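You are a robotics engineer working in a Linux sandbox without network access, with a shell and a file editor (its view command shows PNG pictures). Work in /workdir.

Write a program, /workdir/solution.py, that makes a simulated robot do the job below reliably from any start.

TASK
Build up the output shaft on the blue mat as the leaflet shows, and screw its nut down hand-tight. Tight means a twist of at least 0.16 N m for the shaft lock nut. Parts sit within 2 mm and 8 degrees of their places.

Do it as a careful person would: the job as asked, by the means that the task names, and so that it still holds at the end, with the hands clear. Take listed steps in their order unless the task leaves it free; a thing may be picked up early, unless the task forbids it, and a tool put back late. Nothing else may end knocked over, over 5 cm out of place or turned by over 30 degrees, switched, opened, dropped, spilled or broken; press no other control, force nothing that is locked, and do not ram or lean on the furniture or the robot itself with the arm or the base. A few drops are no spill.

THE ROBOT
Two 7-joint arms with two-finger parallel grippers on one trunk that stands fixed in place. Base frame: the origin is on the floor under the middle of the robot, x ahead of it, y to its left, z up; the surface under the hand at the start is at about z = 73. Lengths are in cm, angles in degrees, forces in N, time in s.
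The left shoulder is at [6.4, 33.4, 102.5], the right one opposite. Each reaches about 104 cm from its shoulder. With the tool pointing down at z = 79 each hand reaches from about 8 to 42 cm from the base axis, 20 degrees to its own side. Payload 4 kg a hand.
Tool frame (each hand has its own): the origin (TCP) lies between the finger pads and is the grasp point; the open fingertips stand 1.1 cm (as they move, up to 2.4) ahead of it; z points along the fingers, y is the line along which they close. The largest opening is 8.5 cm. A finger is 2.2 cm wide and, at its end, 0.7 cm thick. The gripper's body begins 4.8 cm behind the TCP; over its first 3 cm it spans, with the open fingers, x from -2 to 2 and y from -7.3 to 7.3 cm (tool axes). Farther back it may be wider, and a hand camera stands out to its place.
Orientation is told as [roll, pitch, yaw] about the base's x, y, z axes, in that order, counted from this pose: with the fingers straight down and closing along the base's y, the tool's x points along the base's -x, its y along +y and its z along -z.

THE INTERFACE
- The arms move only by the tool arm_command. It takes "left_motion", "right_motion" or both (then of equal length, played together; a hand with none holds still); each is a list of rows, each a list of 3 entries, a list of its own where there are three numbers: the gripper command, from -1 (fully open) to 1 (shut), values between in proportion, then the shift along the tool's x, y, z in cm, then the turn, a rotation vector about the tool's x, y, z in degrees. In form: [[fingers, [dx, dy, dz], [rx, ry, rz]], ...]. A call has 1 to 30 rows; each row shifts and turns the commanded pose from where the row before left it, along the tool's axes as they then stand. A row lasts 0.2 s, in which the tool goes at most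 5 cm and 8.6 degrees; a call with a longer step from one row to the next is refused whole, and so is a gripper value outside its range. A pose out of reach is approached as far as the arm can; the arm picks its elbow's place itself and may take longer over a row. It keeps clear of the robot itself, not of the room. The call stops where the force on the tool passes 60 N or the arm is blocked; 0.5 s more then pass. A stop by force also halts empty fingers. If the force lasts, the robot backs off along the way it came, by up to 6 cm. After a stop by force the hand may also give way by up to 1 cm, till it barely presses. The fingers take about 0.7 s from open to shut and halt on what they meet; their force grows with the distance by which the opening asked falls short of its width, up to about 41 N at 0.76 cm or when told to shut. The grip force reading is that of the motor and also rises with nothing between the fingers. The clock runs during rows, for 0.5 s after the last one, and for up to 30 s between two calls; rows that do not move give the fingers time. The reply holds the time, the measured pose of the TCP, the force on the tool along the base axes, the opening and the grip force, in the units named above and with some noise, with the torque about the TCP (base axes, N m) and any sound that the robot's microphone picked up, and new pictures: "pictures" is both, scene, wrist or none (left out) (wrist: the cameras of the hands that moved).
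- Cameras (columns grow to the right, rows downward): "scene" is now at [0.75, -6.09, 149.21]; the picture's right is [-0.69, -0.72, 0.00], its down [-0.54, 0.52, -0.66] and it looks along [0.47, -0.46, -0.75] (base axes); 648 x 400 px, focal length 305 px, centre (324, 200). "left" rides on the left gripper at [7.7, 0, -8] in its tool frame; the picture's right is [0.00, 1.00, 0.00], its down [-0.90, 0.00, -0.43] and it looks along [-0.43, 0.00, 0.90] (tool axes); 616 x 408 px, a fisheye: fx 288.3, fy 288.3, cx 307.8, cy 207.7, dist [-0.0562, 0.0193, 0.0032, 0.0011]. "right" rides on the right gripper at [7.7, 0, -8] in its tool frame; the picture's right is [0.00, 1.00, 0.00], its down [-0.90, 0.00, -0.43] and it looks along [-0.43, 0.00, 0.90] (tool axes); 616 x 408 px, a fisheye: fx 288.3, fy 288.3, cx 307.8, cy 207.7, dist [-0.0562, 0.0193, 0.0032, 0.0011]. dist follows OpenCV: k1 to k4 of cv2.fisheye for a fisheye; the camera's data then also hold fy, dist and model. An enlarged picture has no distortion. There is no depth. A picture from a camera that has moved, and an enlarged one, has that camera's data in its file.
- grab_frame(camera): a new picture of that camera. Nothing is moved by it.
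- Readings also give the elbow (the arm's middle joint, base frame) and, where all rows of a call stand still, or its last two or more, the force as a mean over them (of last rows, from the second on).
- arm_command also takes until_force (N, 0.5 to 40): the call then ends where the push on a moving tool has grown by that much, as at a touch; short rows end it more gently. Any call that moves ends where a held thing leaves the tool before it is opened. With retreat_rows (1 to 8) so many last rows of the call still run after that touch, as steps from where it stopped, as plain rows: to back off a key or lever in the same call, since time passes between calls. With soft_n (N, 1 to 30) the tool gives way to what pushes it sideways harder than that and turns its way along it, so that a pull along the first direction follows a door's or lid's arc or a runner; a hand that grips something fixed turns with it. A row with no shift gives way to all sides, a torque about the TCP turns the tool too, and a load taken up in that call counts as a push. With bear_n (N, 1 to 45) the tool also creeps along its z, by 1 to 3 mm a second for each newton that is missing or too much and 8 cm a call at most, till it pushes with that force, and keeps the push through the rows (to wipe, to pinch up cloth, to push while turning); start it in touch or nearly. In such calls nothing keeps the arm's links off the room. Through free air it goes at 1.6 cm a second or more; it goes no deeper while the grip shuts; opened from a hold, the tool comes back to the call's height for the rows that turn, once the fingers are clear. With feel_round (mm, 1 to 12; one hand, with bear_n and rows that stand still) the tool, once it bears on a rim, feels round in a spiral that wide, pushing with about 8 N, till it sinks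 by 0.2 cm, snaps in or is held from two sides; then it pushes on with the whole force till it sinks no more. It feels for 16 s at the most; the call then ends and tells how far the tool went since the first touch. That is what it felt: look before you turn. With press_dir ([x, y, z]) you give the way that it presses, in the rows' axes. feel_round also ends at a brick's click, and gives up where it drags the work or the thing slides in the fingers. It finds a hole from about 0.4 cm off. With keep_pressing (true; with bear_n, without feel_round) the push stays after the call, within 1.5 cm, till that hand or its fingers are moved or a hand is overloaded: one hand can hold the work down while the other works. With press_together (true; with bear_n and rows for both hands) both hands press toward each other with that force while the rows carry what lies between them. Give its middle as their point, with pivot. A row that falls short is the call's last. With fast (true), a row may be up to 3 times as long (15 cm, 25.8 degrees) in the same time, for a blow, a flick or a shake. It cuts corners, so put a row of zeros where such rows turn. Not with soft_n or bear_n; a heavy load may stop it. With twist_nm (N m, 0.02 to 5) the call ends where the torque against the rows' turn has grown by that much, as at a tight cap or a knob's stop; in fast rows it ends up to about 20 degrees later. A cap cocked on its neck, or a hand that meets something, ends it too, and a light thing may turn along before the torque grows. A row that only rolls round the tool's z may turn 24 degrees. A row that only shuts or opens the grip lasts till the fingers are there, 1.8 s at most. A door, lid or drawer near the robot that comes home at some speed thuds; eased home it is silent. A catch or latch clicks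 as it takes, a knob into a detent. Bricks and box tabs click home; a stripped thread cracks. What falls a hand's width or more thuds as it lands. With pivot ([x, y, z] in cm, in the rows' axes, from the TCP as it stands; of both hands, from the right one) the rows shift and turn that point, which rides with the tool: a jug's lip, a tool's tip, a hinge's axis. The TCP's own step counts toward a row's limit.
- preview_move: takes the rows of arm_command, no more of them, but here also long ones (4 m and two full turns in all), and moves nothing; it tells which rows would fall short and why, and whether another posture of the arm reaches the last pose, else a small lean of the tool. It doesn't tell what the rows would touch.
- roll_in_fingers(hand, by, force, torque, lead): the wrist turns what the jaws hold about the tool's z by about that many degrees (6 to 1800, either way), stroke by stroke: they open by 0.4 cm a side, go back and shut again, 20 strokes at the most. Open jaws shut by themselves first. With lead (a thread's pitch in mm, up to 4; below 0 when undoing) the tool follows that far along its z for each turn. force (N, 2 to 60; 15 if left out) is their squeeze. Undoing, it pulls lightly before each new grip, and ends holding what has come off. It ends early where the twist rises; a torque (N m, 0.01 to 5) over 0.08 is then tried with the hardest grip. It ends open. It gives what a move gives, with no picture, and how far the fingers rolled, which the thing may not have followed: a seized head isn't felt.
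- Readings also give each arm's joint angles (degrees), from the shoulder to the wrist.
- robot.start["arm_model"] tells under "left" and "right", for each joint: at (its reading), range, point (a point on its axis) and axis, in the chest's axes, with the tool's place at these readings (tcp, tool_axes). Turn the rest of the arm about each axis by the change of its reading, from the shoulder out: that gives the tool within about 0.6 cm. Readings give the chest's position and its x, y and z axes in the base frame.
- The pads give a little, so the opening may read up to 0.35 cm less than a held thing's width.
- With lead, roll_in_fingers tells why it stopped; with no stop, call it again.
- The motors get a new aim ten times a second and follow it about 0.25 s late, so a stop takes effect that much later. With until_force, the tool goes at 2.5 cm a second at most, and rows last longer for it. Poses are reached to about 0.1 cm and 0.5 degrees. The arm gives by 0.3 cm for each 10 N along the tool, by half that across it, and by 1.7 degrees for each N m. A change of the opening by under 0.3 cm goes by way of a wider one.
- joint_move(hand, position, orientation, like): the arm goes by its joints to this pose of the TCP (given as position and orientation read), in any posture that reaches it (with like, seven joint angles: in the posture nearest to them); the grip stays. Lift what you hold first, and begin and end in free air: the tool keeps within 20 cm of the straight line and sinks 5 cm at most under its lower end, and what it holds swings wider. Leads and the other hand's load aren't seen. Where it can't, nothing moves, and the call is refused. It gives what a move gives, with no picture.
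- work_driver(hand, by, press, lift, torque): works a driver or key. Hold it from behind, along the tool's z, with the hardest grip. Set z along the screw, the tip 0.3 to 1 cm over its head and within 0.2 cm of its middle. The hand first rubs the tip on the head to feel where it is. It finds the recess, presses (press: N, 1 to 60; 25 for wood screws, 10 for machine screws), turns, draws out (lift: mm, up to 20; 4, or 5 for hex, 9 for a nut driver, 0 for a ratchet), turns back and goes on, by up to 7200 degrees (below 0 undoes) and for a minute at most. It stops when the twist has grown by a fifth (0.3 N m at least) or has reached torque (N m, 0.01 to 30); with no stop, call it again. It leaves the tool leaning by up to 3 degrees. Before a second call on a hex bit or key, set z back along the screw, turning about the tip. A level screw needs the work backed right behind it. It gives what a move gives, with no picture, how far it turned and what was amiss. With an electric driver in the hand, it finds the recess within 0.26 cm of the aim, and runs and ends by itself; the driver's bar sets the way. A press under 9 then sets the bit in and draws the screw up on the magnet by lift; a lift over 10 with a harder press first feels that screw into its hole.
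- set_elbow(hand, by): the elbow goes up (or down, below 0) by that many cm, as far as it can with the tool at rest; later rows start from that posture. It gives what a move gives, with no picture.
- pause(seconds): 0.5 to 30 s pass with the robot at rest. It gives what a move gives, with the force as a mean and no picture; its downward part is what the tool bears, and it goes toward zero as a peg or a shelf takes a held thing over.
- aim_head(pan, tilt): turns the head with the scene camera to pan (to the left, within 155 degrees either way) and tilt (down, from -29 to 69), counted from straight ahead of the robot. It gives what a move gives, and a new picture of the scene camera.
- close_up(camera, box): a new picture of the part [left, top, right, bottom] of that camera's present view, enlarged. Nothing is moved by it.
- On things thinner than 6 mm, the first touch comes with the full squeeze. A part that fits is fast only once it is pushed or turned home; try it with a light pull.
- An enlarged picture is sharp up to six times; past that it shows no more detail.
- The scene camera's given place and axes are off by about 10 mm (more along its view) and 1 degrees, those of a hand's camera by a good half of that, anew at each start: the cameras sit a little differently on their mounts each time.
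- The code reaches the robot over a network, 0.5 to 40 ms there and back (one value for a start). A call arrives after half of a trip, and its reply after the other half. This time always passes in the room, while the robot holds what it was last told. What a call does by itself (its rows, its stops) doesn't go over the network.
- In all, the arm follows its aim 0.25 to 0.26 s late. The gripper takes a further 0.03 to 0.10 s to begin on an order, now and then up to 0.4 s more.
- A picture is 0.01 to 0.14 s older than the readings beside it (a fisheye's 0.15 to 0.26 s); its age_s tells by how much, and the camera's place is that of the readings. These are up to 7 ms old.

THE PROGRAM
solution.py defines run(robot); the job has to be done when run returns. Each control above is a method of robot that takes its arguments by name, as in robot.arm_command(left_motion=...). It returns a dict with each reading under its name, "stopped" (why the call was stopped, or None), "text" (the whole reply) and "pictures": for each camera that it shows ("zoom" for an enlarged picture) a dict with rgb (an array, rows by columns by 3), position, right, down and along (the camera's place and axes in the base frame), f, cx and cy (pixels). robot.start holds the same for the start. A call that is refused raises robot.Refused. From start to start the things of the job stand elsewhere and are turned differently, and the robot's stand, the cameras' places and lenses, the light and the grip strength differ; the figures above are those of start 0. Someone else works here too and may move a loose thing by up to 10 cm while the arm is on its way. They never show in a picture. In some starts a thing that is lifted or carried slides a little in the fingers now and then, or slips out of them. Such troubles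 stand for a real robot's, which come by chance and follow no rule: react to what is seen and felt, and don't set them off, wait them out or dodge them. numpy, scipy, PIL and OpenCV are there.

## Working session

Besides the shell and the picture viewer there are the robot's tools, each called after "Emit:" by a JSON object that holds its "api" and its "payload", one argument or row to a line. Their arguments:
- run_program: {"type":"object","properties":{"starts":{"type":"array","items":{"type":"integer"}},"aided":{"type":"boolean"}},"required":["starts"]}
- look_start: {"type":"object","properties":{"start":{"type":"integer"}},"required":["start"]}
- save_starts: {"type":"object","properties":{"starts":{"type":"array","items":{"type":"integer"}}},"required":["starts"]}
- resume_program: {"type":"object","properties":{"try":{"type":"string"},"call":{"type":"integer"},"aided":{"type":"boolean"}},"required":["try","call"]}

Start 0 reads:
t: 0.0
left_position: [45.12, -8.94, 109.9]
left_orientation: [0.0, 0.0, 0.0]
left_wrist_force: [-0.1, 0.5, 0.4]
left_ft_torque: [-0.02, 0.04, -0.01]
left_finger_gap: 8.54
left_gripper_force: 0.0
left_joint angles: [48.1, 38.8, 3.4, 40.9, -2.2, 100.3, 134.1]
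left_elbow: [23.91, 13.54, 135.12]
right_position: [41.74, -50.42, 109.12]
right_orientation: [0.0, -0.1, 0.1]
right_wrist_force: [0.8, 0.0, 0.3]
right_ft_torque: [-0.01, -0.02, -0.01]
right_finger_gap: 8.51
right_gripper_force: 0.2
right_joint angles: [10.5, 13.9, 48.0, 86.2, -10.3, 84.4, -142.3]
right_elbow: [16.75, -31.69, 143.2]
chest position: [0.0, -0.0, 102.46]
chest axes: [[1.0, 0.0004, 0.0], [-0.0004, 1.0, 0.0], [0.0, 0.0, 1.0]]
head pan, tilt: [-43.8, 48.9]
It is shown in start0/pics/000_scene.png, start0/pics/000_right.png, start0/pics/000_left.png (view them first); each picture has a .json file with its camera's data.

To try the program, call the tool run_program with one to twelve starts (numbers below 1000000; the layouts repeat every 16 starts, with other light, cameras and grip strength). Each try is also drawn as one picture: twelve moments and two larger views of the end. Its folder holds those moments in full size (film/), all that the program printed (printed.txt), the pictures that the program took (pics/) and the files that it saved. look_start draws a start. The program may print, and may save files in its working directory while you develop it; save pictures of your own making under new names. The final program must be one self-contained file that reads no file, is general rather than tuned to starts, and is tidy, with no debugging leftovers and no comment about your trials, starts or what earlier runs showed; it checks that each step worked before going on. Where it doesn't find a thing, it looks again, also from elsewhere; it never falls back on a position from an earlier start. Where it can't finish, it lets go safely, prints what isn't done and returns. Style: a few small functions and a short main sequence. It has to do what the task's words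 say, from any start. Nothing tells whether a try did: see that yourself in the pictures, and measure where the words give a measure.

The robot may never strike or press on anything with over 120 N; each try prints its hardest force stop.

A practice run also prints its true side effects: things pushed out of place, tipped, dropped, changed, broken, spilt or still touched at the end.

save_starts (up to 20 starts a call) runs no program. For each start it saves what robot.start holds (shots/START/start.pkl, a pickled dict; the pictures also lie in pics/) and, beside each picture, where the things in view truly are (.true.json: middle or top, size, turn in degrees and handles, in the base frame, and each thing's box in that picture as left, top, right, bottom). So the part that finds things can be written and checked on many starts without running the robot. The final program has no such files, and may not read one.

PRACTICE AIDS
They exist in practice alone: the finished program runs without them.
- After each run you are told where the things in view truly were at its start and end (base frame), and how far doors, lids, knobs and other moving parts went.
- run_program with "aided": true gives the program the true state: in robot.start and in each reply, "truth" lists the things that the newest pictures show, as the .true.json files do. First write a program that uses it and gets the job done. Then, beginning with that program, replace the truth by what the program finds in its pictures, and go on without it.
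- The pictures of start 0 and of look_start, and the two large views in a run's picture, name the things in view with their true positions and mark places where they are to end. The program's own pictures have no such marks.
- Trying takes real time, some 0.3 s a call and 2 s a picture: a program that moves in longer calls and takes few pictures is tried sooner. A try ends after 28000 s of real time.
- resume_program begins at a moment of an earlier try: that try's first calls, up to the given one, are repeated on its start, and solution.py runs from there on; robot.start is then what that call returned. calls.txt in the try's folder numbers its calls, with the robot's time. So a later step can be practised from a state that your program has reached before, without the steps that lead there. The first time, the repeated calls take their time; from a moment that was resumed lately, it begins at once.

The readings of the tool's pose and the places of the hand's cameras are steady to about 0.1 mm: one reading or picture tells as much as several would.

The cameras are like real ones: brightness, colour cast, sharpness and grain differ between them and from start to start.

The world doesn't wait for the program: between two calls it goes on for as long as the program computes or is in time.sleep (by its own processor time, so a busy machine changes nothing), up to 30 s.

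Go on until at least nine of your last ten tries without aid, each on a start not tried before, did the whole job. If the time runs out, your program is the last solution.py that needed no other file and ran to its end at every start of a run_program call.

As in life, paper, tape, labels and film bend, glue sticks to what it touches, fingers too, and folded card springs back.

```bash
cd /workdir; ls -laR . | head -50; for f in start0/pics/*.json; do echo $f; cat $f; echo; done; nproc; free -g; python3 -V; pip list 2>/dev/null | head -50
```

```text
.:
total 16
drwxr-xr-x  4 agent agent 4096 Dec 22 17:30 .
drwxr-xr-x 22 root  root  4096 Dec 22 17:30 ..
drwxr-xr-x  2 agent agent 4096 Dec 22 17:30 pics
drwxr-xr-x  3 agent agent 4096 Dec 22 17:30 start0

./pics:
total 8
drwxr-xr-x 2 agent agent 4096 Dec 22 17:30 .
drwxr-xr-x 4 agent agent 4096 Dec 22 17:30 ..

./start0:
total 12
drwxr-xr-x 3 agent agent 4096 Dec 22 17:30 .
drwxr-xr-x 4 agent agent 4096 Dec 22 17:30 ..
drwxr-xr-x 2 agent agent 4096 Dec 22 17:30 pics

./start0/pics:
total 1080
drwxr-xr-x 2 agent agent   4096 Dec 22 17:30 .
drwxr-xr-x 3 agent agent   4096 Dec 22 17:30 ..
-rw-r--r-- 1 agent agent    267 Jan  1  1970 000_left.json
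-rw-r--r-- 1 agent agent 343225 Jan  1  1970 000_left.png
-rw-r--r-- 1 agent agent    268 Jan  1  1970 000_right.json
-rw-r--r-- 1 agent agent 362567 Jan  1  1970 000_right.png
-rw-r--r-- 1 agent agent    195 Jan  1  1970 000_scene.json
-rw-r--r-- 1 agent agent 372841 Jan  1  1970 000_scene.png
start0/pics/000_left.json
{"position": [37.34, -8.89, 117.91], "right": [-0.0007, 1.0, 0.0012], "down": [0.902, 0.0001, 0.4317], "along": [0.4317, 0.0014, -0.902], "f": 288.3, "cx": 307.8, "cy": 207.7, "fy": 288.3, "dist": [-0.0562, 0.0193, 0.0032, 0.0011], "model": "fisheye", "age_s": 0.248}
start0/pics/000_right.json
{"position": [33.97, -50.42, 117.22], "right": [-0.001, 1.0, 0.0003], "down": [0.9016, 0.0008, 0.4324], "along": [0.4324, 0.0007, -0.9016], "f": 288.3, "cx": 307.8, "cy": 207.7, "fy": 288.3, "dist": [-0.0562, 0.0193, 0.0032, 0.0011], "model": "fisheye", "age_s": 0.22}
start0/pics/000_scene.json
{"position": [0.75, -6.09, 149.21], "right": [-0.6919, -0.722, 0.0], "down": [-0.5439, 0.5212, -0.6577], "along": [0.4749, -0.4551, -0.7533], "f": 305.4, "cx": 324.0, "cy": 200.0, "age_s": 0.114}
2
               total        used        free      shared  buff/cache   available
Mem:               3           0           3           0           0           3
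Swap:              0           0           0
Python 3.13.15
```

View /workdir/start0/pics/000_scene.png

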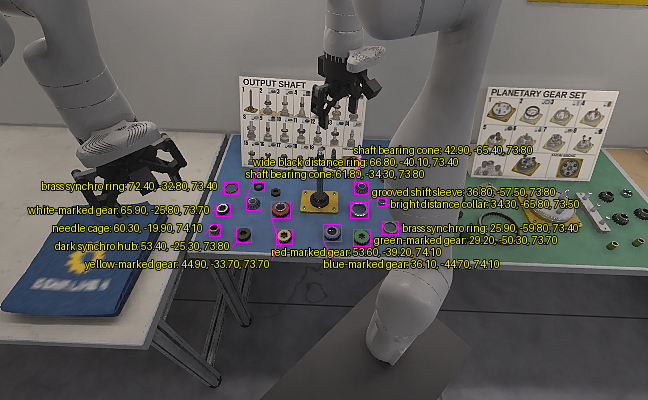

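View /workdir/start0/pics/000_right.png

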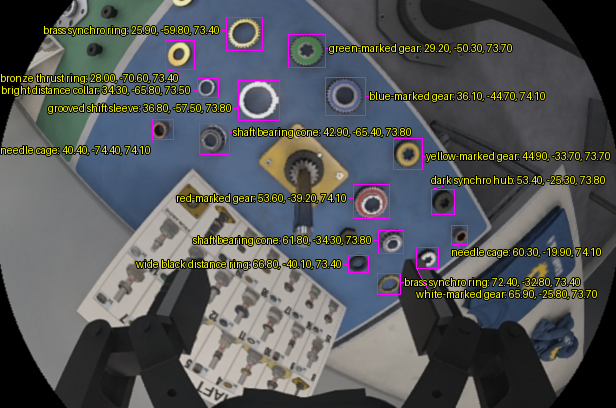

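View /workdir/start0/pics/000_left.png

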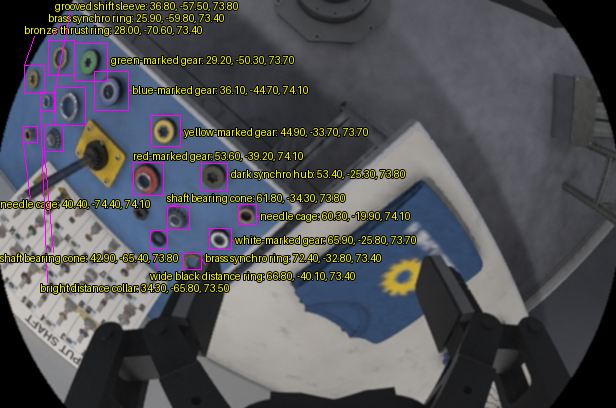

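Emit:
{"api": "save_starts", "payload": {
  "starts": [0,1,2,3,4,5,6,7,8,9,10,11,12,13,14,15]
}}

```text
shots/0: start.pkl, pics/000_scene.true.json, pics/000_right.true.json, pics/000_left.true.json
shots/1: start.pkl, pics/000_scene.true.json, pics/000_right.true.json, pics/000_left.true.json
shots/2: start.pkl, pics/000_scene.true.json, pics/000_right.true.json, pics/000_left.true.json
shots/3: start.pkl, pics/000_scene.true.json, pics/000_right.true.json, pics/000_left.true.json
shots/4: start.pkl, pics/000_scene.true.json, pics/000_right.true.json, pics/000_left.true.json
shots/5: start.pkl, pics/000_scene.true.json, pics/000_right.true.json, pics/000_left.true.json
shots/6: start.pkl, pics/000_scene.true.json, pics/000_right.true.json, pics/000_left.true.json
shots/7: start.pkl, pics/000_scene.true.json, pics/000_right.true.json, pics/000_left.true.json
shots/8: start.pkl, pics/000_scene.true.json, pics/000_right.true.json, pics/000_left.true.json
shots/9: start.pkl, pics/000_scene.true.json, pics/000_right.true.json, pics/000_left.true.json
shots/10: start.pkl, pics/000_scene.true.json, pics/000_right.true.json, pics/000_left.true.json
shots/11: start.pkl, pics/000_scene.true.json, pics/000_right.true.json, pics/000_left.true.json
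shots/12: start.pkl, pics/000_scene.true.json, pics/000_right.true.json, pics/000_left.true.json
shots/13: start.pkl, pics/000_scene.true.json, pics/000_right.true.json, pics/000_left.true.json
shots/14: start.pkl, pics/000_scene.true.json, pics/000_right.true.json, pics/000_left.true.json
shots/15: start.pkl, pics/000_scene.true.json, pics/000_right.true.json, pics/000_left.true.json
```

```bash
cd /workdir; ls shots/0 shots/0/pics; cat shots/0/pics/000_right.true.json; echo; python3 -c "
import pickle
d=pickle.load(open('shots/0/start.pkl','rb'))
for k,v in d.items():
    if k=='pictures':
        for c,p in v.items(): print(c,{a:(b if a!='rgb' else b.shape) for a,b in p.items()})
    else: print(k,':',v)
"; python3 -c "
import numpy, scipy, cv2, PIL; print(numpy.__version__, scipy.__version__, cv2.__version__, PIL.__version__)"; python3 -c "import matplotlib"; python3 -c "import torch"; python3 -c "import sklearn"; which gcc g++ cc
```

```text
shots/0:
pics
start.pkl

shots/0/pics:
000_left.json
000_left.png
000_left.true.json
000_right.json
000_right.png
000_right.true.json
000_scene.json
000_scene.png
000_scene.true.json
{"time_s": 0.0, "things": [{"name": "shaft bearing cone", "centre": [61.8, -34.3, 73.8], "size": [4.3, 4.3, 1.7], "yaw": 142.0, "tilt": 0, "foot_top_z": [73.0, 74.7], "box": [378, 230, 403, 253]}, {"name": "bronze thrust ring", "centre": [28.0, -70.6, 73.4], "size": [4.0, 4.0, 0.8], "yaw": -176.0, "tilt": 0, "foot_top_z": [73.0, 73.8], "box": [165, 40, 194, 69]}, {"name": "needle cage", "centre": [60.3, -19.9, 74.1], "size": [2.7, 2.7, 2.2], "yaw": 5.0, "tilt": 0, "foot_top_z": [73.0, 75.2], "box": [451, 225, 467, 244]}, {"name": "red-marked gear", "centre": [53.6, -39.2, 74.1], "size": [6.0, 6.0, 2.2], "yaw": 154.0, "tilt": 0, "foot_top_z": [73.0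, 75.2], "box": [353, 184, 389, 218]}, {"name": "brass synchro ring", "centre": [25.9, -59.8, 73.4], "size": [4.9, 4.9, 0.8], "yaw": -11.0, "tilt": 0, "foot_top_z": [73.0, 73.8], "box": [226, 17, 262, 50]}, {"name": "dark synchro hub", "centre": [53.4, -25.3, 73.8], "size": [4.2, 4.2, 1.6], "yaw": 172.0, "tilt": 0, "foot_top_z": [73.0, 74.6], "box": [431, 189, 454, 214]}, {"name": "grooved shift sleeve", "centre": [36.8, -57.5, 73.8], "size": [5.8, 5.8, 1.6], "yaw": 128.0, "tilt": 0, "foot_top_z": [73.0, 74.6], "box": [238, 80, 279, 120]}, {"name": "needle cage", "centre": [40.4, -74.4, 74.1], "size": [2.7, 2.7, 2.2], "yaw": -164.0, "tilt": 0, "foot_top_z": [73.0, 75.2], "box": [152, 119, 173, 139]}, {"name": "brass synchro ring", "centre": [72.4, -32.8, 73.4], "size": [4.9, 4.9, 0.8], "yaw": -133.0, "tilt": 0, "foot_top_z": [73.0, 73.8], "box": [377, 273, 400, 294]}, {"name": "blue-marked gear", "centre": [36.1, -44.7, 74.1], "size": [5.5, 5.5, 2.2], "yaw": 10.0, "tilt": 0, "foot_top_z": [73.0, 75.2], "box": [325, 77, 365, 115]}, {"name": "wide black distance ring", "centre": [66.8, -40.1, 73.4], "size": [3.6, 3.6, 0.8], "yaw": 47.0, "tilt": 0, "foot_top_z": [73.0, 73.8], "box": [348, 255, 368, 272]}, {"name": "green-marked gear", "centre": [29.2, -50.3, 73.7], "size": [5.1, 5.1, 1.4], "yaw": -45.0, "tilt": 0, "foot_top_z": [73.0, 74.4], "box": [288, 34, 325, 67]}, {"name": "bright distance collar", "centre": [34.3, -65.8, 73.5], "size": [2.7, 2.7, 1.1], "yaw": 123.0, "tilt": 0, "foot_top_z": [73.0, 74.1], "box": [197, 78, 218, 97]}, {"name": "yellow-marked gear", "centre": [44.9, -33.7, 73.7], "size": [4.6, 4.6, 1.4], "yaw": -40.0, "tilt": 0, "foot_top_z": [73.0, 74.4], "box": [393, 138, 422, 169]}, {"name": "white-marked gear", "centre": [65.9, -25.8, 73.7], "size": [4.1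, 4.1, 1.4], "yaw": 36.0, "tilt": 0, "foot_top_z": [73.0, 74.4], "box": [416, 247, 438, 268]}, {"name": "shaft bearing cone", "centre": [42.9, -65.4, 73.8], "size": [4.3, 4.3, 1.7], "yaw": 77.0, "tilt": 0, "foot_top_z": [73.0, 74.7], "box": [199, 123, 229, 154]}]}
stopped : None
text : t: 0.0
left_position: [45.12, -8.94, 109.9]
left_orientation: [0.0, 0.0, 0.0]
left_wrist_force: [-0.1, 0.5, 0.4]
left_ft_torque: [-0.02, 0.04, -0.01]
left_finger_gap: 8.54
left_gripper_force: 0.0
left_joint angles: [48.1, 38.8, 3.4, 40.9, -2.2, 100.3, 134.1]
left_elbow: [23.91, 13.54, 135.12]
right_position: [41.74, -50.42, 109.12]
right_orientation: [0.0, -0.1, 0.1]
right_wrist_force: [0.8, 0.0, 0.3]
right_ft_torque: [-0.01, -0.02, -0.01]
right_finger_gap: 8.51
right_gripper_force: 0.2
right_joint angles: [10.5, 13.9, 48.0, 86.2, -10.3, 84.4, -142.3]
right_elbow: [16.75, -31.69, 143.2]
chest position: [0.0, -0.0, 102.46]
chest axes: [[1.0, 0.0004, 0.0], [-0.0004, 1.0, 0.0], [0.0, 0.0, 1.0]]
head pan, tilt: [-43.8, 48.9]
t : 0.0
left_position : [45.12, -8.94, 109.9]
left_orientation : [0.0, 0.0, 0.0]
left_wrist_force : [-0.1, 0.5, 0.4]
left_ft_torque : [-0.02, 0.04, -0.01]
left_finger_gap : 8.54
left_gripper_force : 0.0
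left_joint angles : [48.1, 38.8, 3.4, 40.9, -2.2, 100.3, 134.1]
left_elbow : [23.91, 13.54, 135.12]
right_position : [41.74, -50.42, 109.12]
right_orientation : [0.0, -0.1, 0.1]
right_wrist_force : [0.8, 0.0, 0.3]
right_ft_torque : [-0.01, -0.02, -0.01]
right_finger_gap : 8.51
right_gripper_force : 0.2
right_joint angles : [10.5, 13.9, 48.0, 86.2, -10.3, 84.4, -142.3]
right_elbow : [16.75, -31.69, 143.2]
chest position : [0.0, -0.0, 102.46]
chest axes : [[1.0, 0.0004, 0.0], [-0.0004, 1.0, 0.0], [0.0, 0.0, 1.0]]
head pan, tilt : [-43.8, 48.9]
scene {'position': array([  0.75,  -6.09, 149.21]), 'right': array([-0.6919, -0.722 ,  0.    ]), 'down': array([-0.5439,  0.5212, -0.6577]), 'along': array([ 0.4749, -0.4551, -0.7533]), 'f': 305.4, 'cx': 324.0, 'cy': 200.0, 'age_s': 0.114, 'rgb': (400, 648, 3)}
right {'position': array([ 33.97, -50.42, 117.22]), 'right': array([-1.e-03,  1.e+00,  3.e-04]), 'down': array([9.016e-01, 8.000e-04, 4.324e-01]), 'along': array([ 4.324e-01,  7.000e-04, -9.016e-01]), 'f': 288.3, 'cx': 307.8, 'cy': 207.7, 'fy': 288.3, 'dist': array([-0.0562,  0.0193,  0.0032,  0.0011]), 'model': 'fisheye', 'age_s': 0.22, 'rgb': (408, 616, 3)}
left {'position': array([ 37.34,  -8.89, 117.91]), 'right': array([-7.0e-04,  1.0e+00,  1.2e-03]), 'down': array([9.020e-01, 1.000e-04, 4.317e-01]), 'along': array([ 0.4317,  0.0014, -0.902 ]), 'f': 288.3, 'cx': 307.8, 'cy': 207.7, 'fy': 288.3, 'dist': array([-0.0562,  0.0193,  0.0032,  0.0011]), 'model': 'fisheye', 'age_s': 0.248, 'rgb': (408, 616, 3)}
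arm_model : {'left': {'at': [48.11, 38.81, 3.42, 40.91, -2.18, 100.32, 134.15], 'range': [[-175.0, 175.0], [-126.0, 126.0], [-175.0, 175.0], [2.0, 145.0], [-175.0, 175.0], [-117.0, 117.0], [-175.0, 175.0]], 'point': [[6.0, 33.0, -12.84], [6.4, 33.36, 0.0], [15.68, 23.97, 16.39], [24.03, 13.71, 32.76], [37.86, -1.45, 36.48], [45.11, -8.93, 38.37], [45.1, -8.95, 21.63]], 'axis': [[0.0, 0.0, -1.0], [0.7444, 0.6677, 0.0], [0.4185, -0.4665, 0.7793], [0.712, 0.7012, 0.0374], [0.6855, -0.7057, 0.1792], [0.7173, 0.6968, 0.0], [0.0001, 0.0, -1.0]], 'slides': [False, False, False, False, False, False, False], 'tcp': [45.1, -8.95, 7.42], 'tool_axes': [[-1.0, -0.0005, -0.0001], [-0.0005, 1.0, 0.0], [0.0001, 0.0, -1.0]]}, 'right': {'at': [10.48, 13.88, 47.96, 86.23, -10.31, 84.4, -142.33], 'range': [[-175.0, 175.0], [-126.0, 126.0], [-175.0, 175.0], [2.0, 145.0], [-175.0, 175.0], [-117.0, 117.0], [-175.0, 175.0]], 'point': [[6.0, -33.0, -12.84], [6.1, -33.53, 0.0], [11.18, -33.24, 20.42], [16.51, -31.82, 40.73], [33.31, -43.98, 38.61], [41.67, -50.41, 37.59], [41.7, -50.41, 20.85]], 'axis': [[0.0, 0.0, 1.0], [-0.1819, 0.9833, 0.0], [-0.2358, -0.0436, -0.9708], [0.5872, 0.7896, -0.1781], [-0.7882, 0.6078, 0.0964], [0.6107, 0.7919, 0.0], [-0.001, 0.0008, 1.0]], 'slides': [False, False, False, False, False, False, False], 'tcp': [41.72, -50.42, 6.64], 'tool_axes': [[-1.0, -0.0006, -0.001], [-0.0006, 1.0, -0.0008], [0.001, -0.0008, -1.0]]}}
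2.3.5 1.16.1 4.12.0 12.3.0Traceback (most recent call last):
  File "<string>", line 1, in <module>
    import matplotlib
ModuleNotFoundError: No module named 'matplotlib'
Traceback (most recent call last):
  File "<string>", line 1, in <module>
    import torch
ModuleNotFoundError: No module named 'torch'
Traceback (most recent call last):
  File "<string>", line 1, in <module>
    import sklearn
ModuleNotFoundError: No module named 'sklearn'
which: no gcc in (/usr/local/sbin:/usr/local/bin:/usr/sbin:/usr/bin:/sbin:/bin)
which: no g++ in (/usr/local/sbin:/usr/local/bin:/usr/sbin:/usr/bin:/sbin:/bin)
which: no cc in (/usr/local/sbin:/usr/local/bin:/usr/sbin:/usr/bin:/sbin:/bin)
```

```bash
cd /workdir; mkdir -p v; cat > mont.py <<'E'
import sys,cv2,numpy as np
def mont(ims,cols,out=None,scale=1):
    ims=[cv2.imread(i) if isinstance(i,str) else i for i in ims]
    if scale!=1: ims=[cv2.resize(i,None,fx=scale,fy=scale,interpolation=cv2.INTER_AREA if scale<1 else cv2.INTER_CUBIC) for i in ims]
    h=max(i.shape[0] for i in ims);w=max(i.shape[1] for i in ims)
    rows=(len(ims)+cols-1)//cols
    M=np.zeros((rows*h,cols*w,3),np.uint8)
    for k,i in enumerate(ims):
        if i.ndim==2: i=np.dstack([i]*3)
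        M[k//cols*h:k//cols*h+i.shape[0],k%cols*w:k%cols*w+i.shape[1]]=i
    if out: cv2.imwrite(out,M)
    return M
if __name__=='__main__':
    mont(sys.argv[4:],int(sys.argv[2]),sys.argv[1],float(sys.argv[3]))
E
python3 mont.py v/a.png 3 1 $(for i in 0 1 2 3 4 5 6 7 8; do echo shots/$i/pics/000_scene.png; done); python3 mont.py v/b.png 3 1 $(for i in 9 10 11 12 13 14 15; do echo shots/$i/pics/000_scene.png; done)
cat > solution.py <<'E'
import numpy as np
def run(robot):
    print(dir(robot))
    for box in ([235,70,375,160],[235,70,305,115],[300,70,370,115],[235,110,305,155],[300,110,370,155],[200,150,420,260],[270,150,380,220]):
        r=robot.close_up(camera='scene',box=box)
        print(r['text'], r['pictures']['zoom']['rgb'].shape)
    for box in ([70,160,340,408],[220,100,380,260]):
        r=robot.close_up(camera='right',box=box)
        print(r['text'], {k:v for k,v in r['pictures']['zoom'].items() if k!='rgb'})
E
```

```text
(no output)
```

View /workdir/v/a.png

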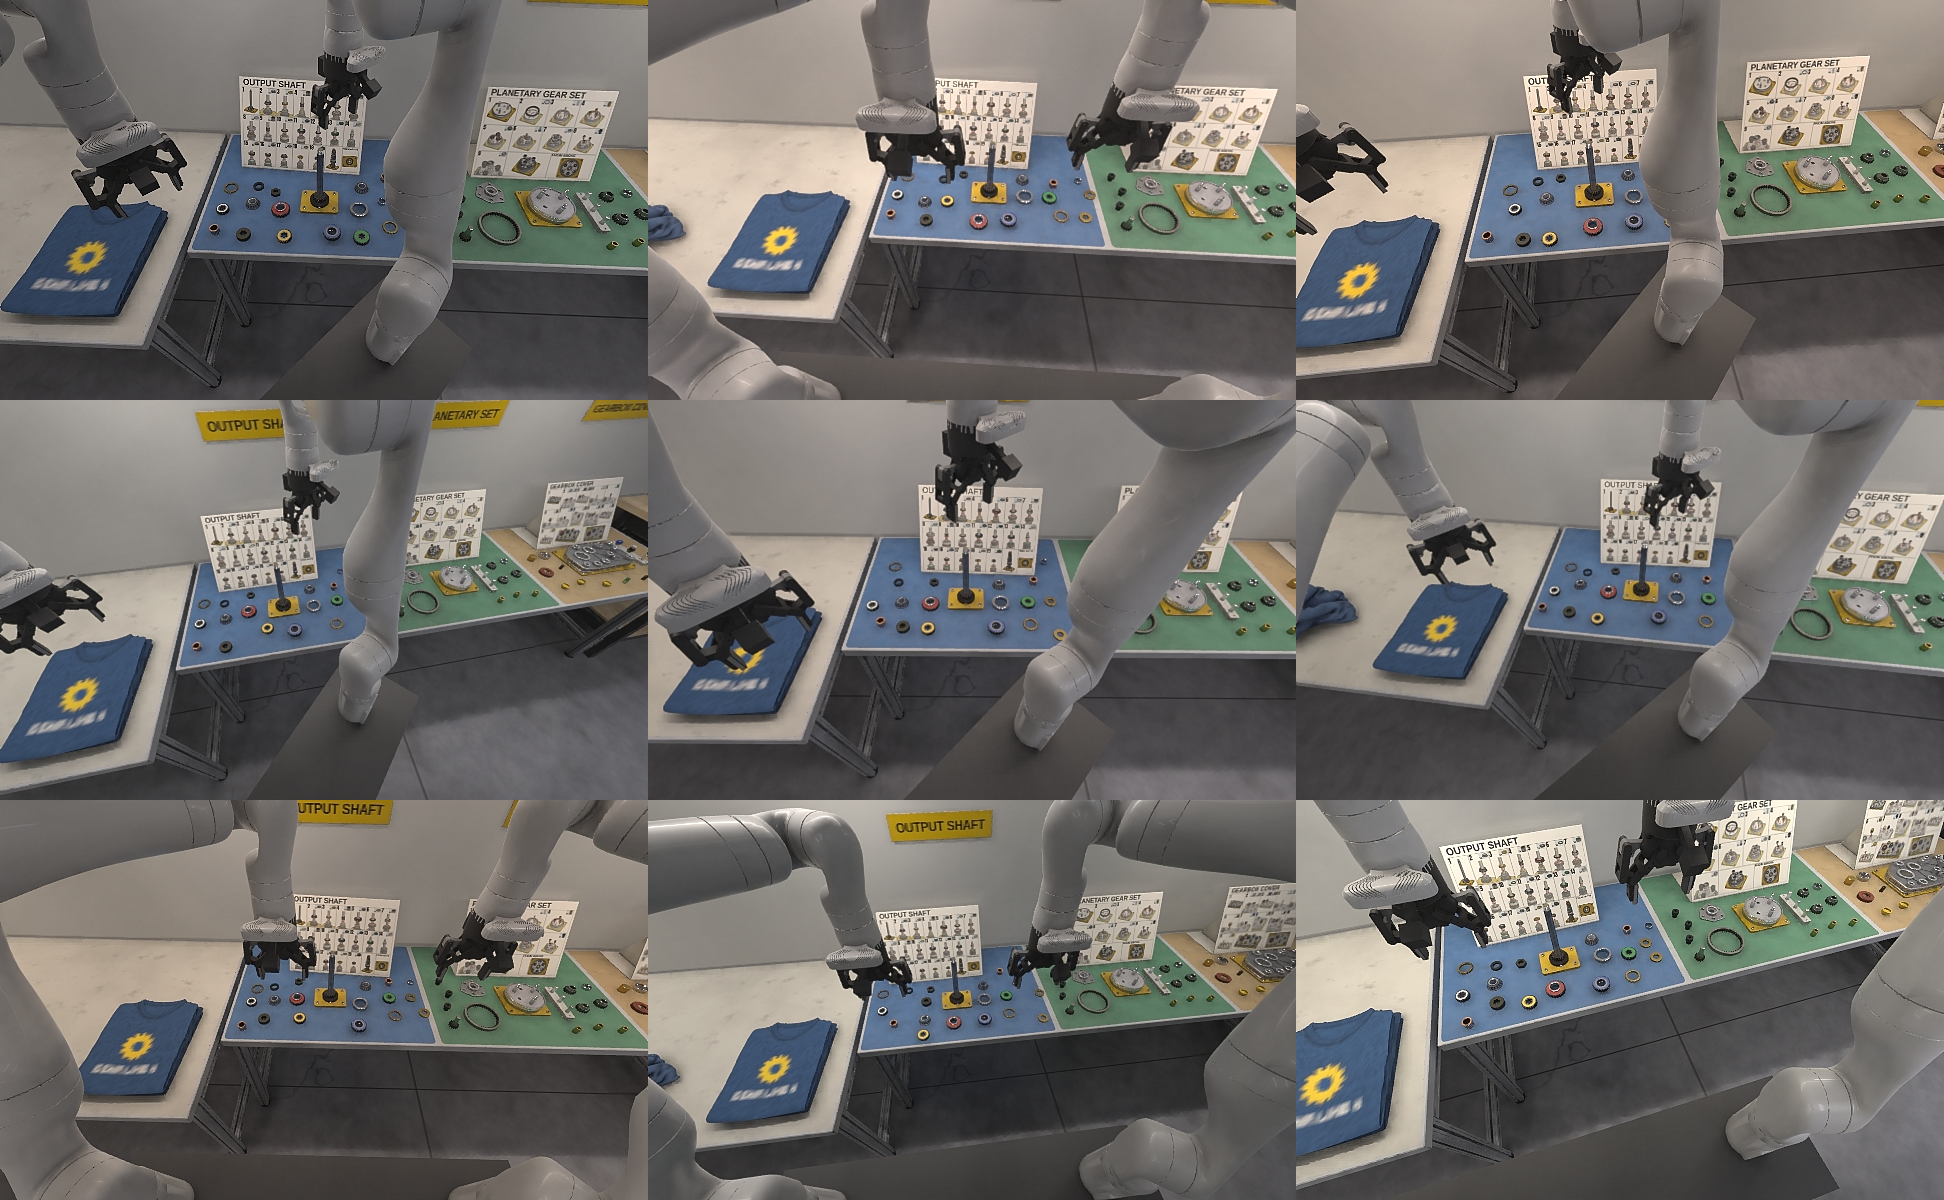

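View /workdir/v/b.png

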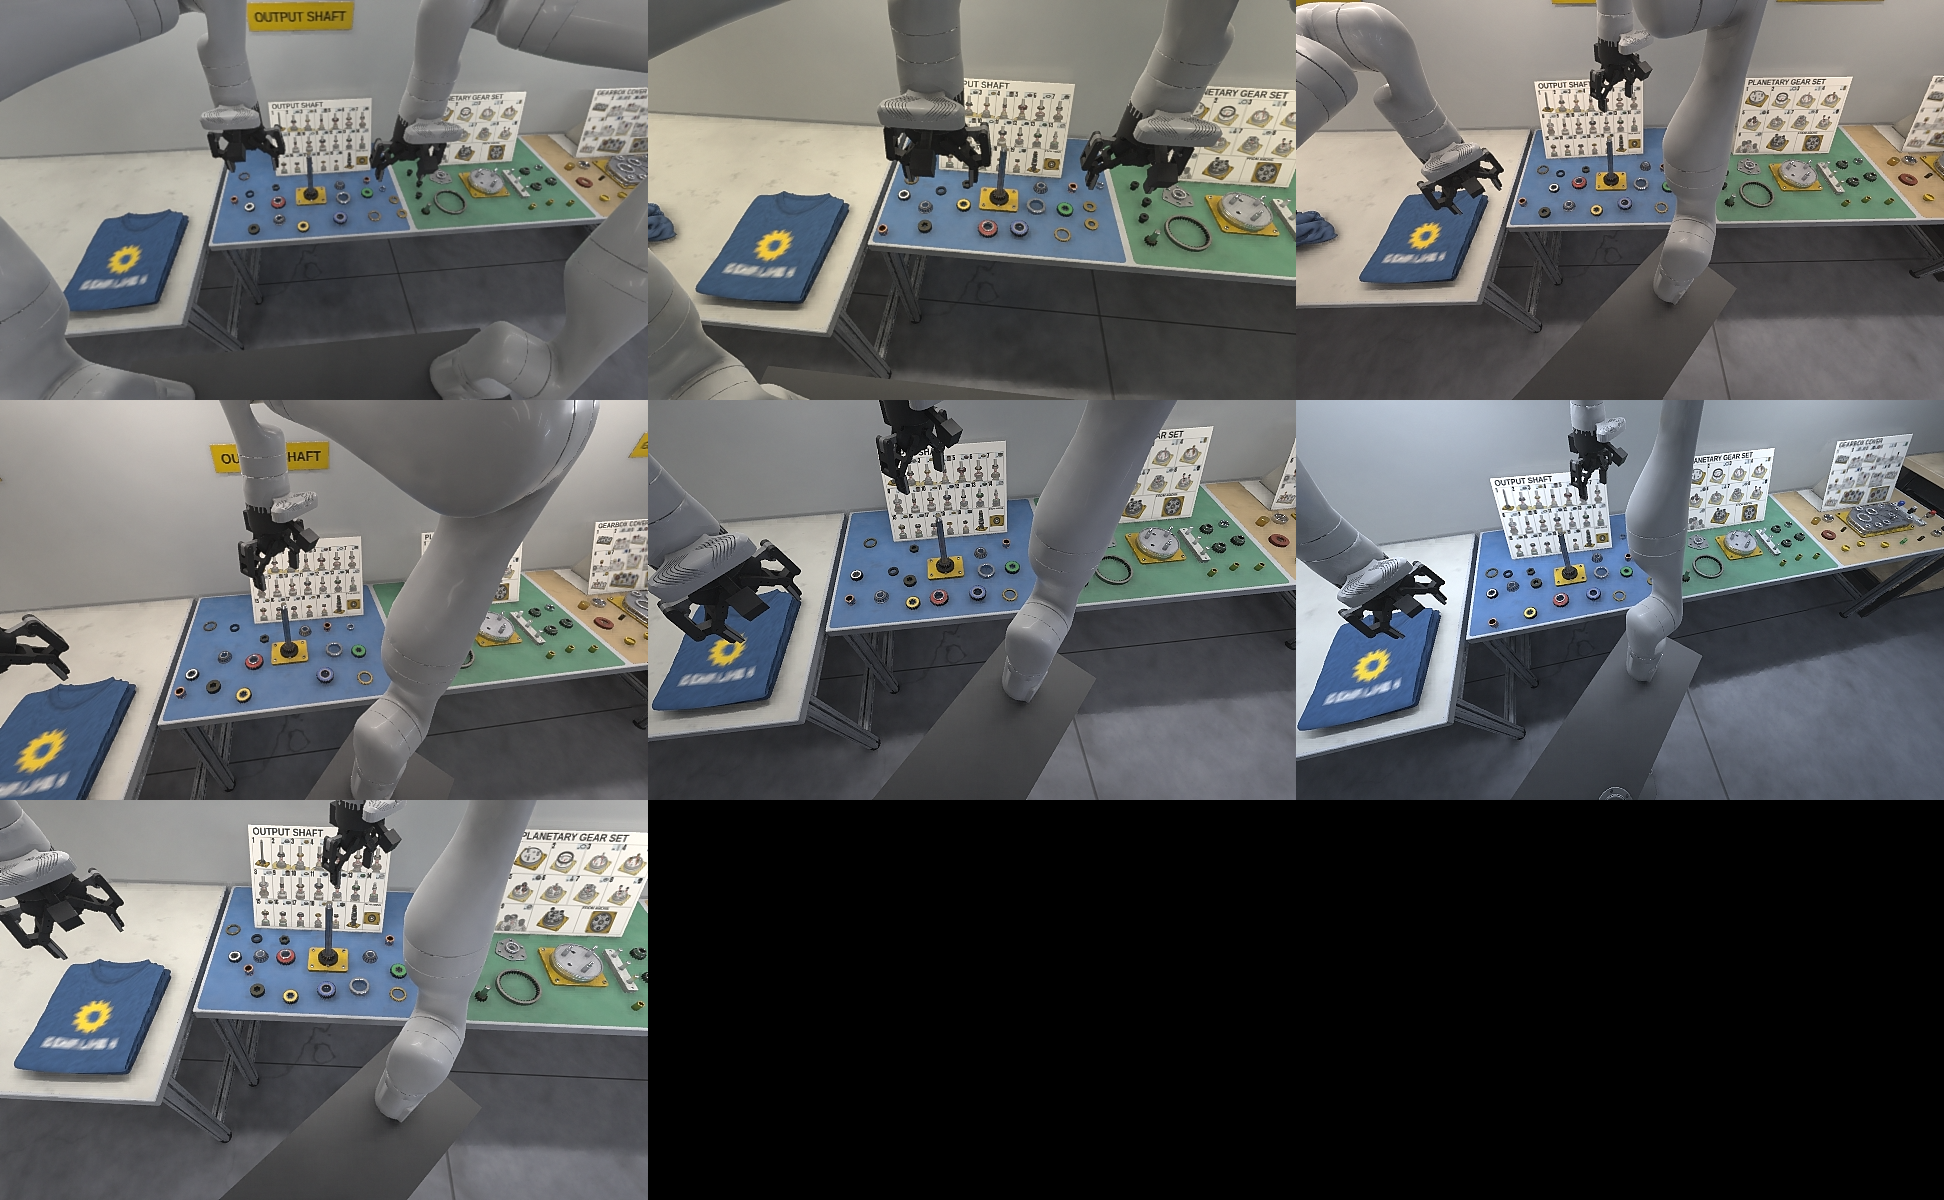

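Emit:
{"api": "run_program", "payload": {
  "starts": [0],
  "aided": true
}}

```text
start 0: the program ran to its end; ended at 0 s after 9 calls; force stops 0; side effects: none; picture: runs/002_start0/film.png
truly, at the start (base frame, cm): shaft bearing cone middle [61.8, -34.3, 73.8], turned 142.0 degrees; bronze thrust ring middle [28.0, -70.6, 73.4], turned -176.0 degrees; needle cage middle [60.3, -19.9, 74.1], turned 5.0 degrees; red-marked gear middle [53.6, -39.2, 74.1], turned 154.0 degrees; brass synchro ring middle [25.9, -59.8, 73.4], turned -11.0 degrees; dark synchro hub middle [53.4, -25.3, 73.8], turned 172.0 degrees; grooved shift sleeve middle [36.8, -57.5, 73.8], turned 128.0 degrees; needle cage middle [40.4, -74.4, 74.1], turned -164.0 degrees; brass synchro ring middle [72.4, -32.8, 73.4], turned -133.0 degrees; blue-marked gear middle [36.1, -44.7, 74.1], turned 10.0 degrees; wide black distance ring middle [66.8, -40.1, 73.4], turned 47.0 degrees; green-marked gear middle [29.2, -50.3, 73.7], turned -45.0 degrees; bright distance collar middle [34.3, -65.8, 73.5], turned 123.0 degrees; yellow-marked gear middle [44.9, -33.7, 73.7], turned -40.0 degrees; white-marked gear middle [65.9, -25.8, 73.7], turned 36.0 degrees; shaft bearing cone middle [42.9, -65.4, 73.8], turned 77.0 degrees
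truly, at the end (base frame, cm): shaft bearing cone middle [61.8, -34.3, 73.8], turned 142.0 degrees; bronze thrust ring middle [28.0, -70.6, 73.4], turned -176.0 degrees; needle cage middle [60.3, -19.9, 74.1], turned 5.0 degrees; red-marked gear middle [53.6, -39.2, 74.1], turned 154.0 degrees; brass synchro ring middle [25.9, -59.8, 73.4], turned -11.0 degrees; dark synchro hub middle [53.4, -25.3, 73.8], turned 172.0 degrees; grooved shift sleeve middle [36.8, -57.5, 73.8], turned 128.0 degrees; needle cage middle [40.4, -74.4, 74.1], turned -164.0 degrees; brass synchro ring middle [72.4, -32.8, 73.4], turned -133.0 degrees; blue-marked gear middle [36.1, -44.7, 74.1], turned 10.0 degrees; wide black distance ring middle [66.8, -40.1, 73.4], turned 47.0 degrees; green-marked gear middle [29.2, -50.3, 73.7], turned -45.0 degrees; bright distance collar middle [34.3, -65.8, 73.5], turned 123.0 degrees; yellow-marked gear middle [44.9, -33.7, 73.7], turned -40.0 degrees; white-marked gear middle [65.9, -25.8, 73.7], turned 36.0 degrees; shaft bearing cone middle [42.9, -65.4, 73.8], turned 77.0 degrees
['Refused', '__class__', '__delattr__', '__dict__', '__dir__', '__doc__', '__eq__', '__firstlineno__', '__format__', '__ge__', '__getattr__', '__getattribute__', '__getstate__', '__gt__', '__hash__', '__init__', '__init_subclass__', '__le__', '__lt__', '__module__', '__ne__', '__new__', '__reduce__', '__reduce_ex__', '__repr__', '__setattr__', '__sizeof__', '__static_attributes__', '__str__', '__subclasshook__', '__weakref__', '_answer', '_n', 'start']
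4.44 times; it has an f, cx and cy of its own (400, 648, 3)
8.89 times; it has an f, cx and cy of its own (400, 648, 3)
8.89 times; it has an f, cx and cy of its own (400, 648, 3)
8.89 times; it has an f, cx and cy of its own (400, 648, 3)
8.89 times; it has an f, cx and cy of its own (400, 648, 3)
2.95 times; it has an f, cx and cy of its own (400, 648, 3)
5.71 times; it has an f, cx and cy of its own (400, 648, 3)
1.26 times; it has an f, cx and cy of its own {'position': array([ 33.96, -50.45, 117.21]), 'right': array([-3.e-04,  1.e+00, -1.e-04]), 'down': array([9.016e-01, 4.000e-04, 4.326e-01]), 'along': array([ 4.326e-01,  1.000e-04, -9.016e-01]), 'f': 363.9, 'cx': 565.1, 'cy': 111.9, 'age_s': 0.236}
3.52 times; it has an f, cx and cy of its own {'position': array([ 33.96, -50.45, 117.21]), 'right': array([-3.e-04,  1.e+00, -1.e-04]), 'down': array([9.016e-01, 4.000e-04, 4.326e-01]), 'along': array([ 4.326e-01,  1.000e-04, -9.016e-01]), 'f': 1014.1, 'cx': 339.8, 'cy': 419.7, 'age_s': 0.222}
```

```bash
cd /workdir; python3 -c "
import json,glob
for s in range(16):
    T={}
    for c in ['scene','right','left']:
        for t in json.load(open(f'shots/{s}/pics/000_{c}.true.json'))['things']:
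            T[(t['name'],tuple(t['centre']))]=t
    print(s,len(T),sorted(set(k[0] for k in T)) if s<2 else '')
    print('   ',[(k[0][:8],k[1][:2]) for k in sorted(T)])
"
```

```text
0 16 ['blue-marked gear', 'brass synchro ring', 'bright distance collar', 'bronze thrust ring', 'dark synchro hub', 'green-marked gear', 'grooved shift sleeve', 'needle cage', 'red-marked gear', 'shaft bearing cone', 'white-marked gear', 'wide black distance ring', 'yellow-marked gear']
    [('blue-mar', (36.1, -44.7)), ('brass sy', (25.9, -59.8)), ('brass sy', (72.4, -32.8)), ('bright d', (34.3, -65.8)), ('bronze t', (28.0, -70.6)), ('dark syn', (53.4, -25.3)), ('green-ma', (29.2, -50.3)), ('grooved ', (36.8, -57.5)), ('needle c', (40.4, -74.4)), ('needle c', (60.3, -19.9)), ('red-mark', (53.6, -39.2)), ('shaft be', (42.9, -65.4)), ('shaft be', (61.8, -34.3)), ('white-ma', (65.9, -25.8)), ('wide bla', (66.8, -40.1)), ('yellow-m', (44.9, -33.7))]
1 16 ['blue-marked gear', 'brass synchro ring', 'bright distance collar', 'bronze thrust ring', 'dark synchro hub', 'green-marked gear', 'grooved shift sleeve', 'needle cage', 'red-marked gear', 'shaft bearing cone', 'white-marked gear', 'wide black distance ring', 'yellow-marked gear']
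    [('blue-mar', (57.8, -8.3)), ('brass sy', (61.0, -25.9)), ('brass sy', (76.0, 27.8)), ('bright d', (77.3, -34.1)), ('bronze t', (70.9, -37.1)), ('dark syn', (56.4, 17.9)), ('green-ma', (68.4, -22.7)), ('grooved ', (68.3, -14.3)), ('needle c', (57.7, 29.6)), ('needle c', (74.5, -24.7)), ('red-mark', (56.9, 1.1)), ('shaft be', (64.2, 19.7)), ('shaft be', (76.6, -14.0)), ('white-ma', (66.4, 29.4)), ('wide bla', (75.2, 14.5)), ('yellow-m', (64.7, 12.0))]
2 16 
    [('blue-mar', (31.1, -50.0)), ('brass sy', (22.5, -57.9)), ('brass sy', (70.6, -34.7)), ('bright d', (33.3, -81.2)), ('bronze t', (25.8, -74.0)), ('dark syn', (52.0, -25.1)), ('green-ma', (30.2, -64.6)), ('grooved ', (37.3, -57.9)), ('needle c', (36.4, -72.7)), ('needle c', (60.5, -19.1)), ('red-mark', (39.7, -41.2)), ('shaft be', (44.9, -64.4)), ('shaft be', (58.6, -39.8)), ('white-ma', (62.7, -30.5)), ('wide bla', (66.5, -43.1)), ('yellow-m', (46.4, -30.1))]
3 16 
    [('blue-mar', (36.8, -44.0)), ('brass sy', (26.2, -55.6)), ('brass sy', (75.2, -34.0)), ('bright d', (40.4, -81.1)), ('bronze t', (23.1, -69.6)), ('dark syn', (52.4, -25.3)), ('green-ma', (32.2, -65.3)), ('grooved ', (38.2, -57.6)), ('needle c', (37.2, -70.8)), ('needle c', (60.2, -19.7)), ('red-mark', (57.3, -41.1)), ('shaft be', (45.1, -64.2)), ('shaft be', (62.1, -33.7)), ('white-ma', (67.8, -26.6)), ('wide bla', (68.6, -38.7)), ('yellow-m', (45.8, -39.2))]
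4 16 
    [('blue-mar', (32.3, -48.8)), ('brass sy', (25.7, -57.9)), ('brass sy', (78.2, -42.7)), ('bright d', (40.5, -85.2)), ('bronze t', (26.8, -70.6)), ('dark syn', (53.1, -28.2)), ('green-ma', (31.9, -64.4)), ('grooved ', (38.2, -57.6)), ('needle c', (36.5, -73.4)), ('needle c', (59.2, -24.2)), ('red-mark', (54.4, -40.5)), ('shaft be', (44.5, -63.8)), ('shaft be', (61.8, -33.9)), ('white-ma', (67.2, -26.1)), ('wide bla', (70.5, -38.8)), ('yellow-m', (47.1, -33.4))]
5 16 
    [('blue-mar', (35.2, -47.2)), ('brass sy', (24.8, -58.7)), ('brass sy', (74.1, -37.5)), ('bright d', (33.3, -82.7)), ('bronze t', (22.9, -72.0)), ('dark syn', (55.6, -25.5)), ('green-ma', (30.5, -66.5)), ('grooved ', (37.6, -58.1)), ('needle c', (36.7, -72.4)), ('needle c', (62.5, -19.2)), ('red-mark', (54.6, -41.1)), ('shaft be', (44.7, -65.1)), ('shaft be', (64.1, -35.4)), ('white-ma', (66.9, -26.3)), ('wide bla', (67.8, -41.0)), ('yellow-m', (47.5, -31.3))]
6 16 
    [('blue-mar', (56.2, -11.9)), ('brass sy', (61.8, -25.8)), ('brass sy', (73.6, 26.9)), ('bright d', (79.2, -35.0)), ('bronze t', (70.7, -33.3)), ('dark syn', (58.5, 21.6)), ('green-ma', (69.9, -24.7)), ('grooved ', (66.5, -13.3)), ('needle c', (54.9, 28.5)), ('needle c', (78.1, -25.6)), ('red-mark', (68.4, 10.6)), ('shaft be', (67.7, 19.2)), ('shaft be', (76.4, -16.2)), ('white-ma', (66.3, 27.6)), ('wide bla', (74.9, 20.3)), ('yellow-m', (59.2, 9.0))]
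7 16 
    [('blue-mar', (57.8, -11.8)), ('brass sy', (60.3, -22.2)), ('brass sy', (76.9, 29.1)), ('bright d', (76.4, -28.3)), ('bronze t', (69.4, -37.2)), ('dark syn', (69.9, 10.6)), ('green-ma', (69.2, -22.8)), ('grooved ', (68.2, -13.4)), ('needle c', (59.8, 22.7)), ('needle c', (83.8, -22.7)), ('red-mark', (58.0, 0.1)), ('shaft be', (60.8, 11.2)), ('shaft be', (76.5, -14.0)), ('white-ma', (67.0, 28.0)), ('wide bla', (77.6, 18.3)), ('yellow-m', (53.7, 11.6))]
8 16 
    [('blue-mar', (56.0, -12.3)), ('brass sy', (56.9, -22.8)), ('brass sy', (75.0, 27.1)), ('bright d', (76.5, -35.2)), ('bronze t', (69.2, -31.3)), ('dark syn', (58.3, 18.3)), ('green-ma', (66.0, -24.3)), ('grooved ', (67.6, -15.9)), ('needle c', (53.7, 26.4)), ('needle c', (76.1, -26.9)), ('red-mark', (58.6, 1.2)), ('shaft be', (66.0, 18.8)), ('shaft be', (75.8, -14.1)), ('white-ma', (63.9, 27.9)), ('wide bla', (73.2, 17.6)), ('yellow-m', (56.0, 9.4))]
9 16 
    [('blue-mar', (57.0, -12.3)), ('brass sy', (57.6, -25.7)), ('brass sy', (83.5, 26.6)), ('bright d', (71.2, -32.1)), ('bronze t', (65.0, -35.4)), ('dark syn', (54.8, 19.5)), ('green-ma', (69.2, -25.1)), ('grooved ', (67.2, -14.9)), ('needle c', (69.0, 28.5)), ('needle c', (76.0, -26.2)), ('red-mark', (67.0, 11.1)), ('shaft be', (58.6, 10.5)), ('shaft be', (74.7, -14.5)), ('white-ma', (65.3, 22.2)), ('wide bla', (72.7, 23.0)), ('yellow-m', (54.5, 1.6))]
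10 16 
    [('blue-mar', (58.2, -8.3)), ('brass sy', (57.9, -21.1)), ('brass sy', (76.0, 27.8)), ('bright d', (78.9, -35.2)), ('bronze t', (69.5, -30.5)), ('dark syn', (56.7, 19.5)), ('green-ma', (67.3, -22.6)), ('grooved ', (67.7, -13.7)), ('needle c', (54.0, 31.4)), ('needle c', (76.4, -25.8)), ('red-mark', (57.8, 0.9)), ('shaft be', (64.4, 20.8)), ('shaft be', (76.1, -15.5)), ('white-ma', (68.3, 28.5)), ('wide bla', (71.7, 17.1)), ('yellow-m', (66.0, 9.0))]
11 16 
    [('blue-mar', (36.0, -45.8)), ('brass sy', (25.5, -54.4)), ('brass sy', (72.9, -35.5)), ('bright d', (30.4, -73.0)), ('bronze t', (23.6, -68.6)), ('dark syn', (54.4, -23.2)), ('green-ma', (29.6, -63.9)), ('grooved ', (38.2, -57.6)), ('needle c', (37.3, -70.4)), ('needle c', (63.7, -20.3)), ('red-mark', (56.2, -41.1)), ('shaft be', (43.4, -66.5)), ('shaft be', (50.6, -31.3)), ('white-ma', (61.2, -32.5)), ('wide bla', (65.9, -39.3)), ('yellow-m', (41.5, -36.8))]
12 16 
    [('blue-mar', (32.3, -50.3)), ('brass sy', (22.2, -57.7)), ('brass sy', (80.0, -41.6)), ('bright d', (37.8, -73.1)), ('bronze t', (23.4, -75.3)), ('dark syn', (56.8, -26.8)), ('green-ma', (29.3, -65.2)), ('grooved ', (36.3, -60.7)), ('needle c', (44.4, -67.5)), ('needle c', (62.6, -19.5)), ('red-mark', (54.2, -40.5)), ('shaft be', (50.0, -61.4)), ('shaft be', (63.7, -35.9)), ('white-ma', (65.9, -25.2)), ('wide bla', (71.9, -46.7)), ('yellow-m', (47.5, -30.5))]
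13 16 
    [('blue-mar', (32.2, -48.5)), ('brass sy', (24.3, -54.9)), ('brass sy', (77.8, -42.6)), ('bright d', (29.0, -77.7)), ('bronze t', (20.1, -71.7)), ('dark syn', (53.1, -39.0)), ('green-ma', (30.0, -64.6)), ('grooved ', (36.0, -57.9)), ('needle c', (37.9, -72.2)), ('needle c', (62.0, -21.9)), ('red-mark', (41.0, -40.0)), ('shaft be', (42.7, -63.5)), ('shaft be', (55.9, -28.9)), ('white-ma', (68.9, -29.6)), ('wide bla', (60.8, -38.6)), ('yellow-m', (46.0, -33.5))]
14 16 
    [('blue-mar', (34.3, -47.5)), ('brass sy', (26.1, -52.6)), ('brass sy', (74.7, -34.9)), ('bright d', (42.0, -81.1)), ('bronze t', (26.2, -72.2)), ('dark syn', (55.9, -40.2)), ('green-ma', (29.8, -63.8)), ('grooved ', (38.0, -58.1)), ('needle c', (33.1, -70.7)), ('needle c', (55.9, -19.4)), ('red-mark', (43.1, -39.2)), ('shaft be', (44.2, -64.1)), ('shaft be', (62.7, -34.4)), ('white-ma', (66.3, -27.8)), ('wide bla', (68.9, -37.9)), ('yellow-m', (48.5, -29.1))]
15 16 
    [('blue-mar', (39.4, -42.1)), ('brass sy', (25.0, -56.8)), ('brass sy', (78.6, -36.3)), ('bright d', (29.4, -74.6)), ('bronze t', (21.3, -73.3)), ('dark syn', (52.8, -27.6)), ('green-ma', (30.3, -63.2)), ('grooved ', (34.2, -50.3)), ('needle c', (40.2, -70.2)), ('needle c', (60.3, -30.0)), ('red-mark', (57.3, -41.6)), ('shaft be', (40.1, -61.2)), ('shaft be', (63.0, -36.2)), ('white-ma', (67.9, -30.0)), ('wide bla', (70.0, -39.7)), ('yellow-m', (44.8, -33.3))]
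```

```bash
cd /workdir; ls -R runs | head -50; cat runs/002_start0/calls.txt; python3 mont.py v/a.png 3 1 runs/002_start0/pics/*zoom*.png
```

```text
runs:
002_start0

runs/002_start0:
calls.txt
film
film.png
pics
printed.txt
solution.py

runs/002_start0/film:
00_0s.png
01_0s.png
02_0s.png
03_0s.png
04_0s.png
05_0s.png
06_0s.png
07_0s.png
08_0s.png
09_0s.png
10_0s.png
11_0s.png

runs/002_start0/pics:
000_left.json
000_left.png
000_right.json
000_right.png
000_scene.json
000_scene.png
001_zoom.json
001_zoom.png
002_zoom.json
002_zoom.png
003_zoom.json
003_zoom.png
004_zoom.json
004_zoom.png
005_zoom.json
005_zoom.png
006_zoom.json
006_zoom.png
007_zoom.json
007_zoom.png
008_zoom.json
008_zoom.png
009_zoom.json
009_zoom.png
1 0.0 s close_up
2 0.1 s close_up
3 0.1 s close_up
4 0.1 s close_up
5 0.1 s close_up
6 0.1 s close_up
7 0.1 s close_up
8 0.1 s close_up
9 0.2 s close_up
```

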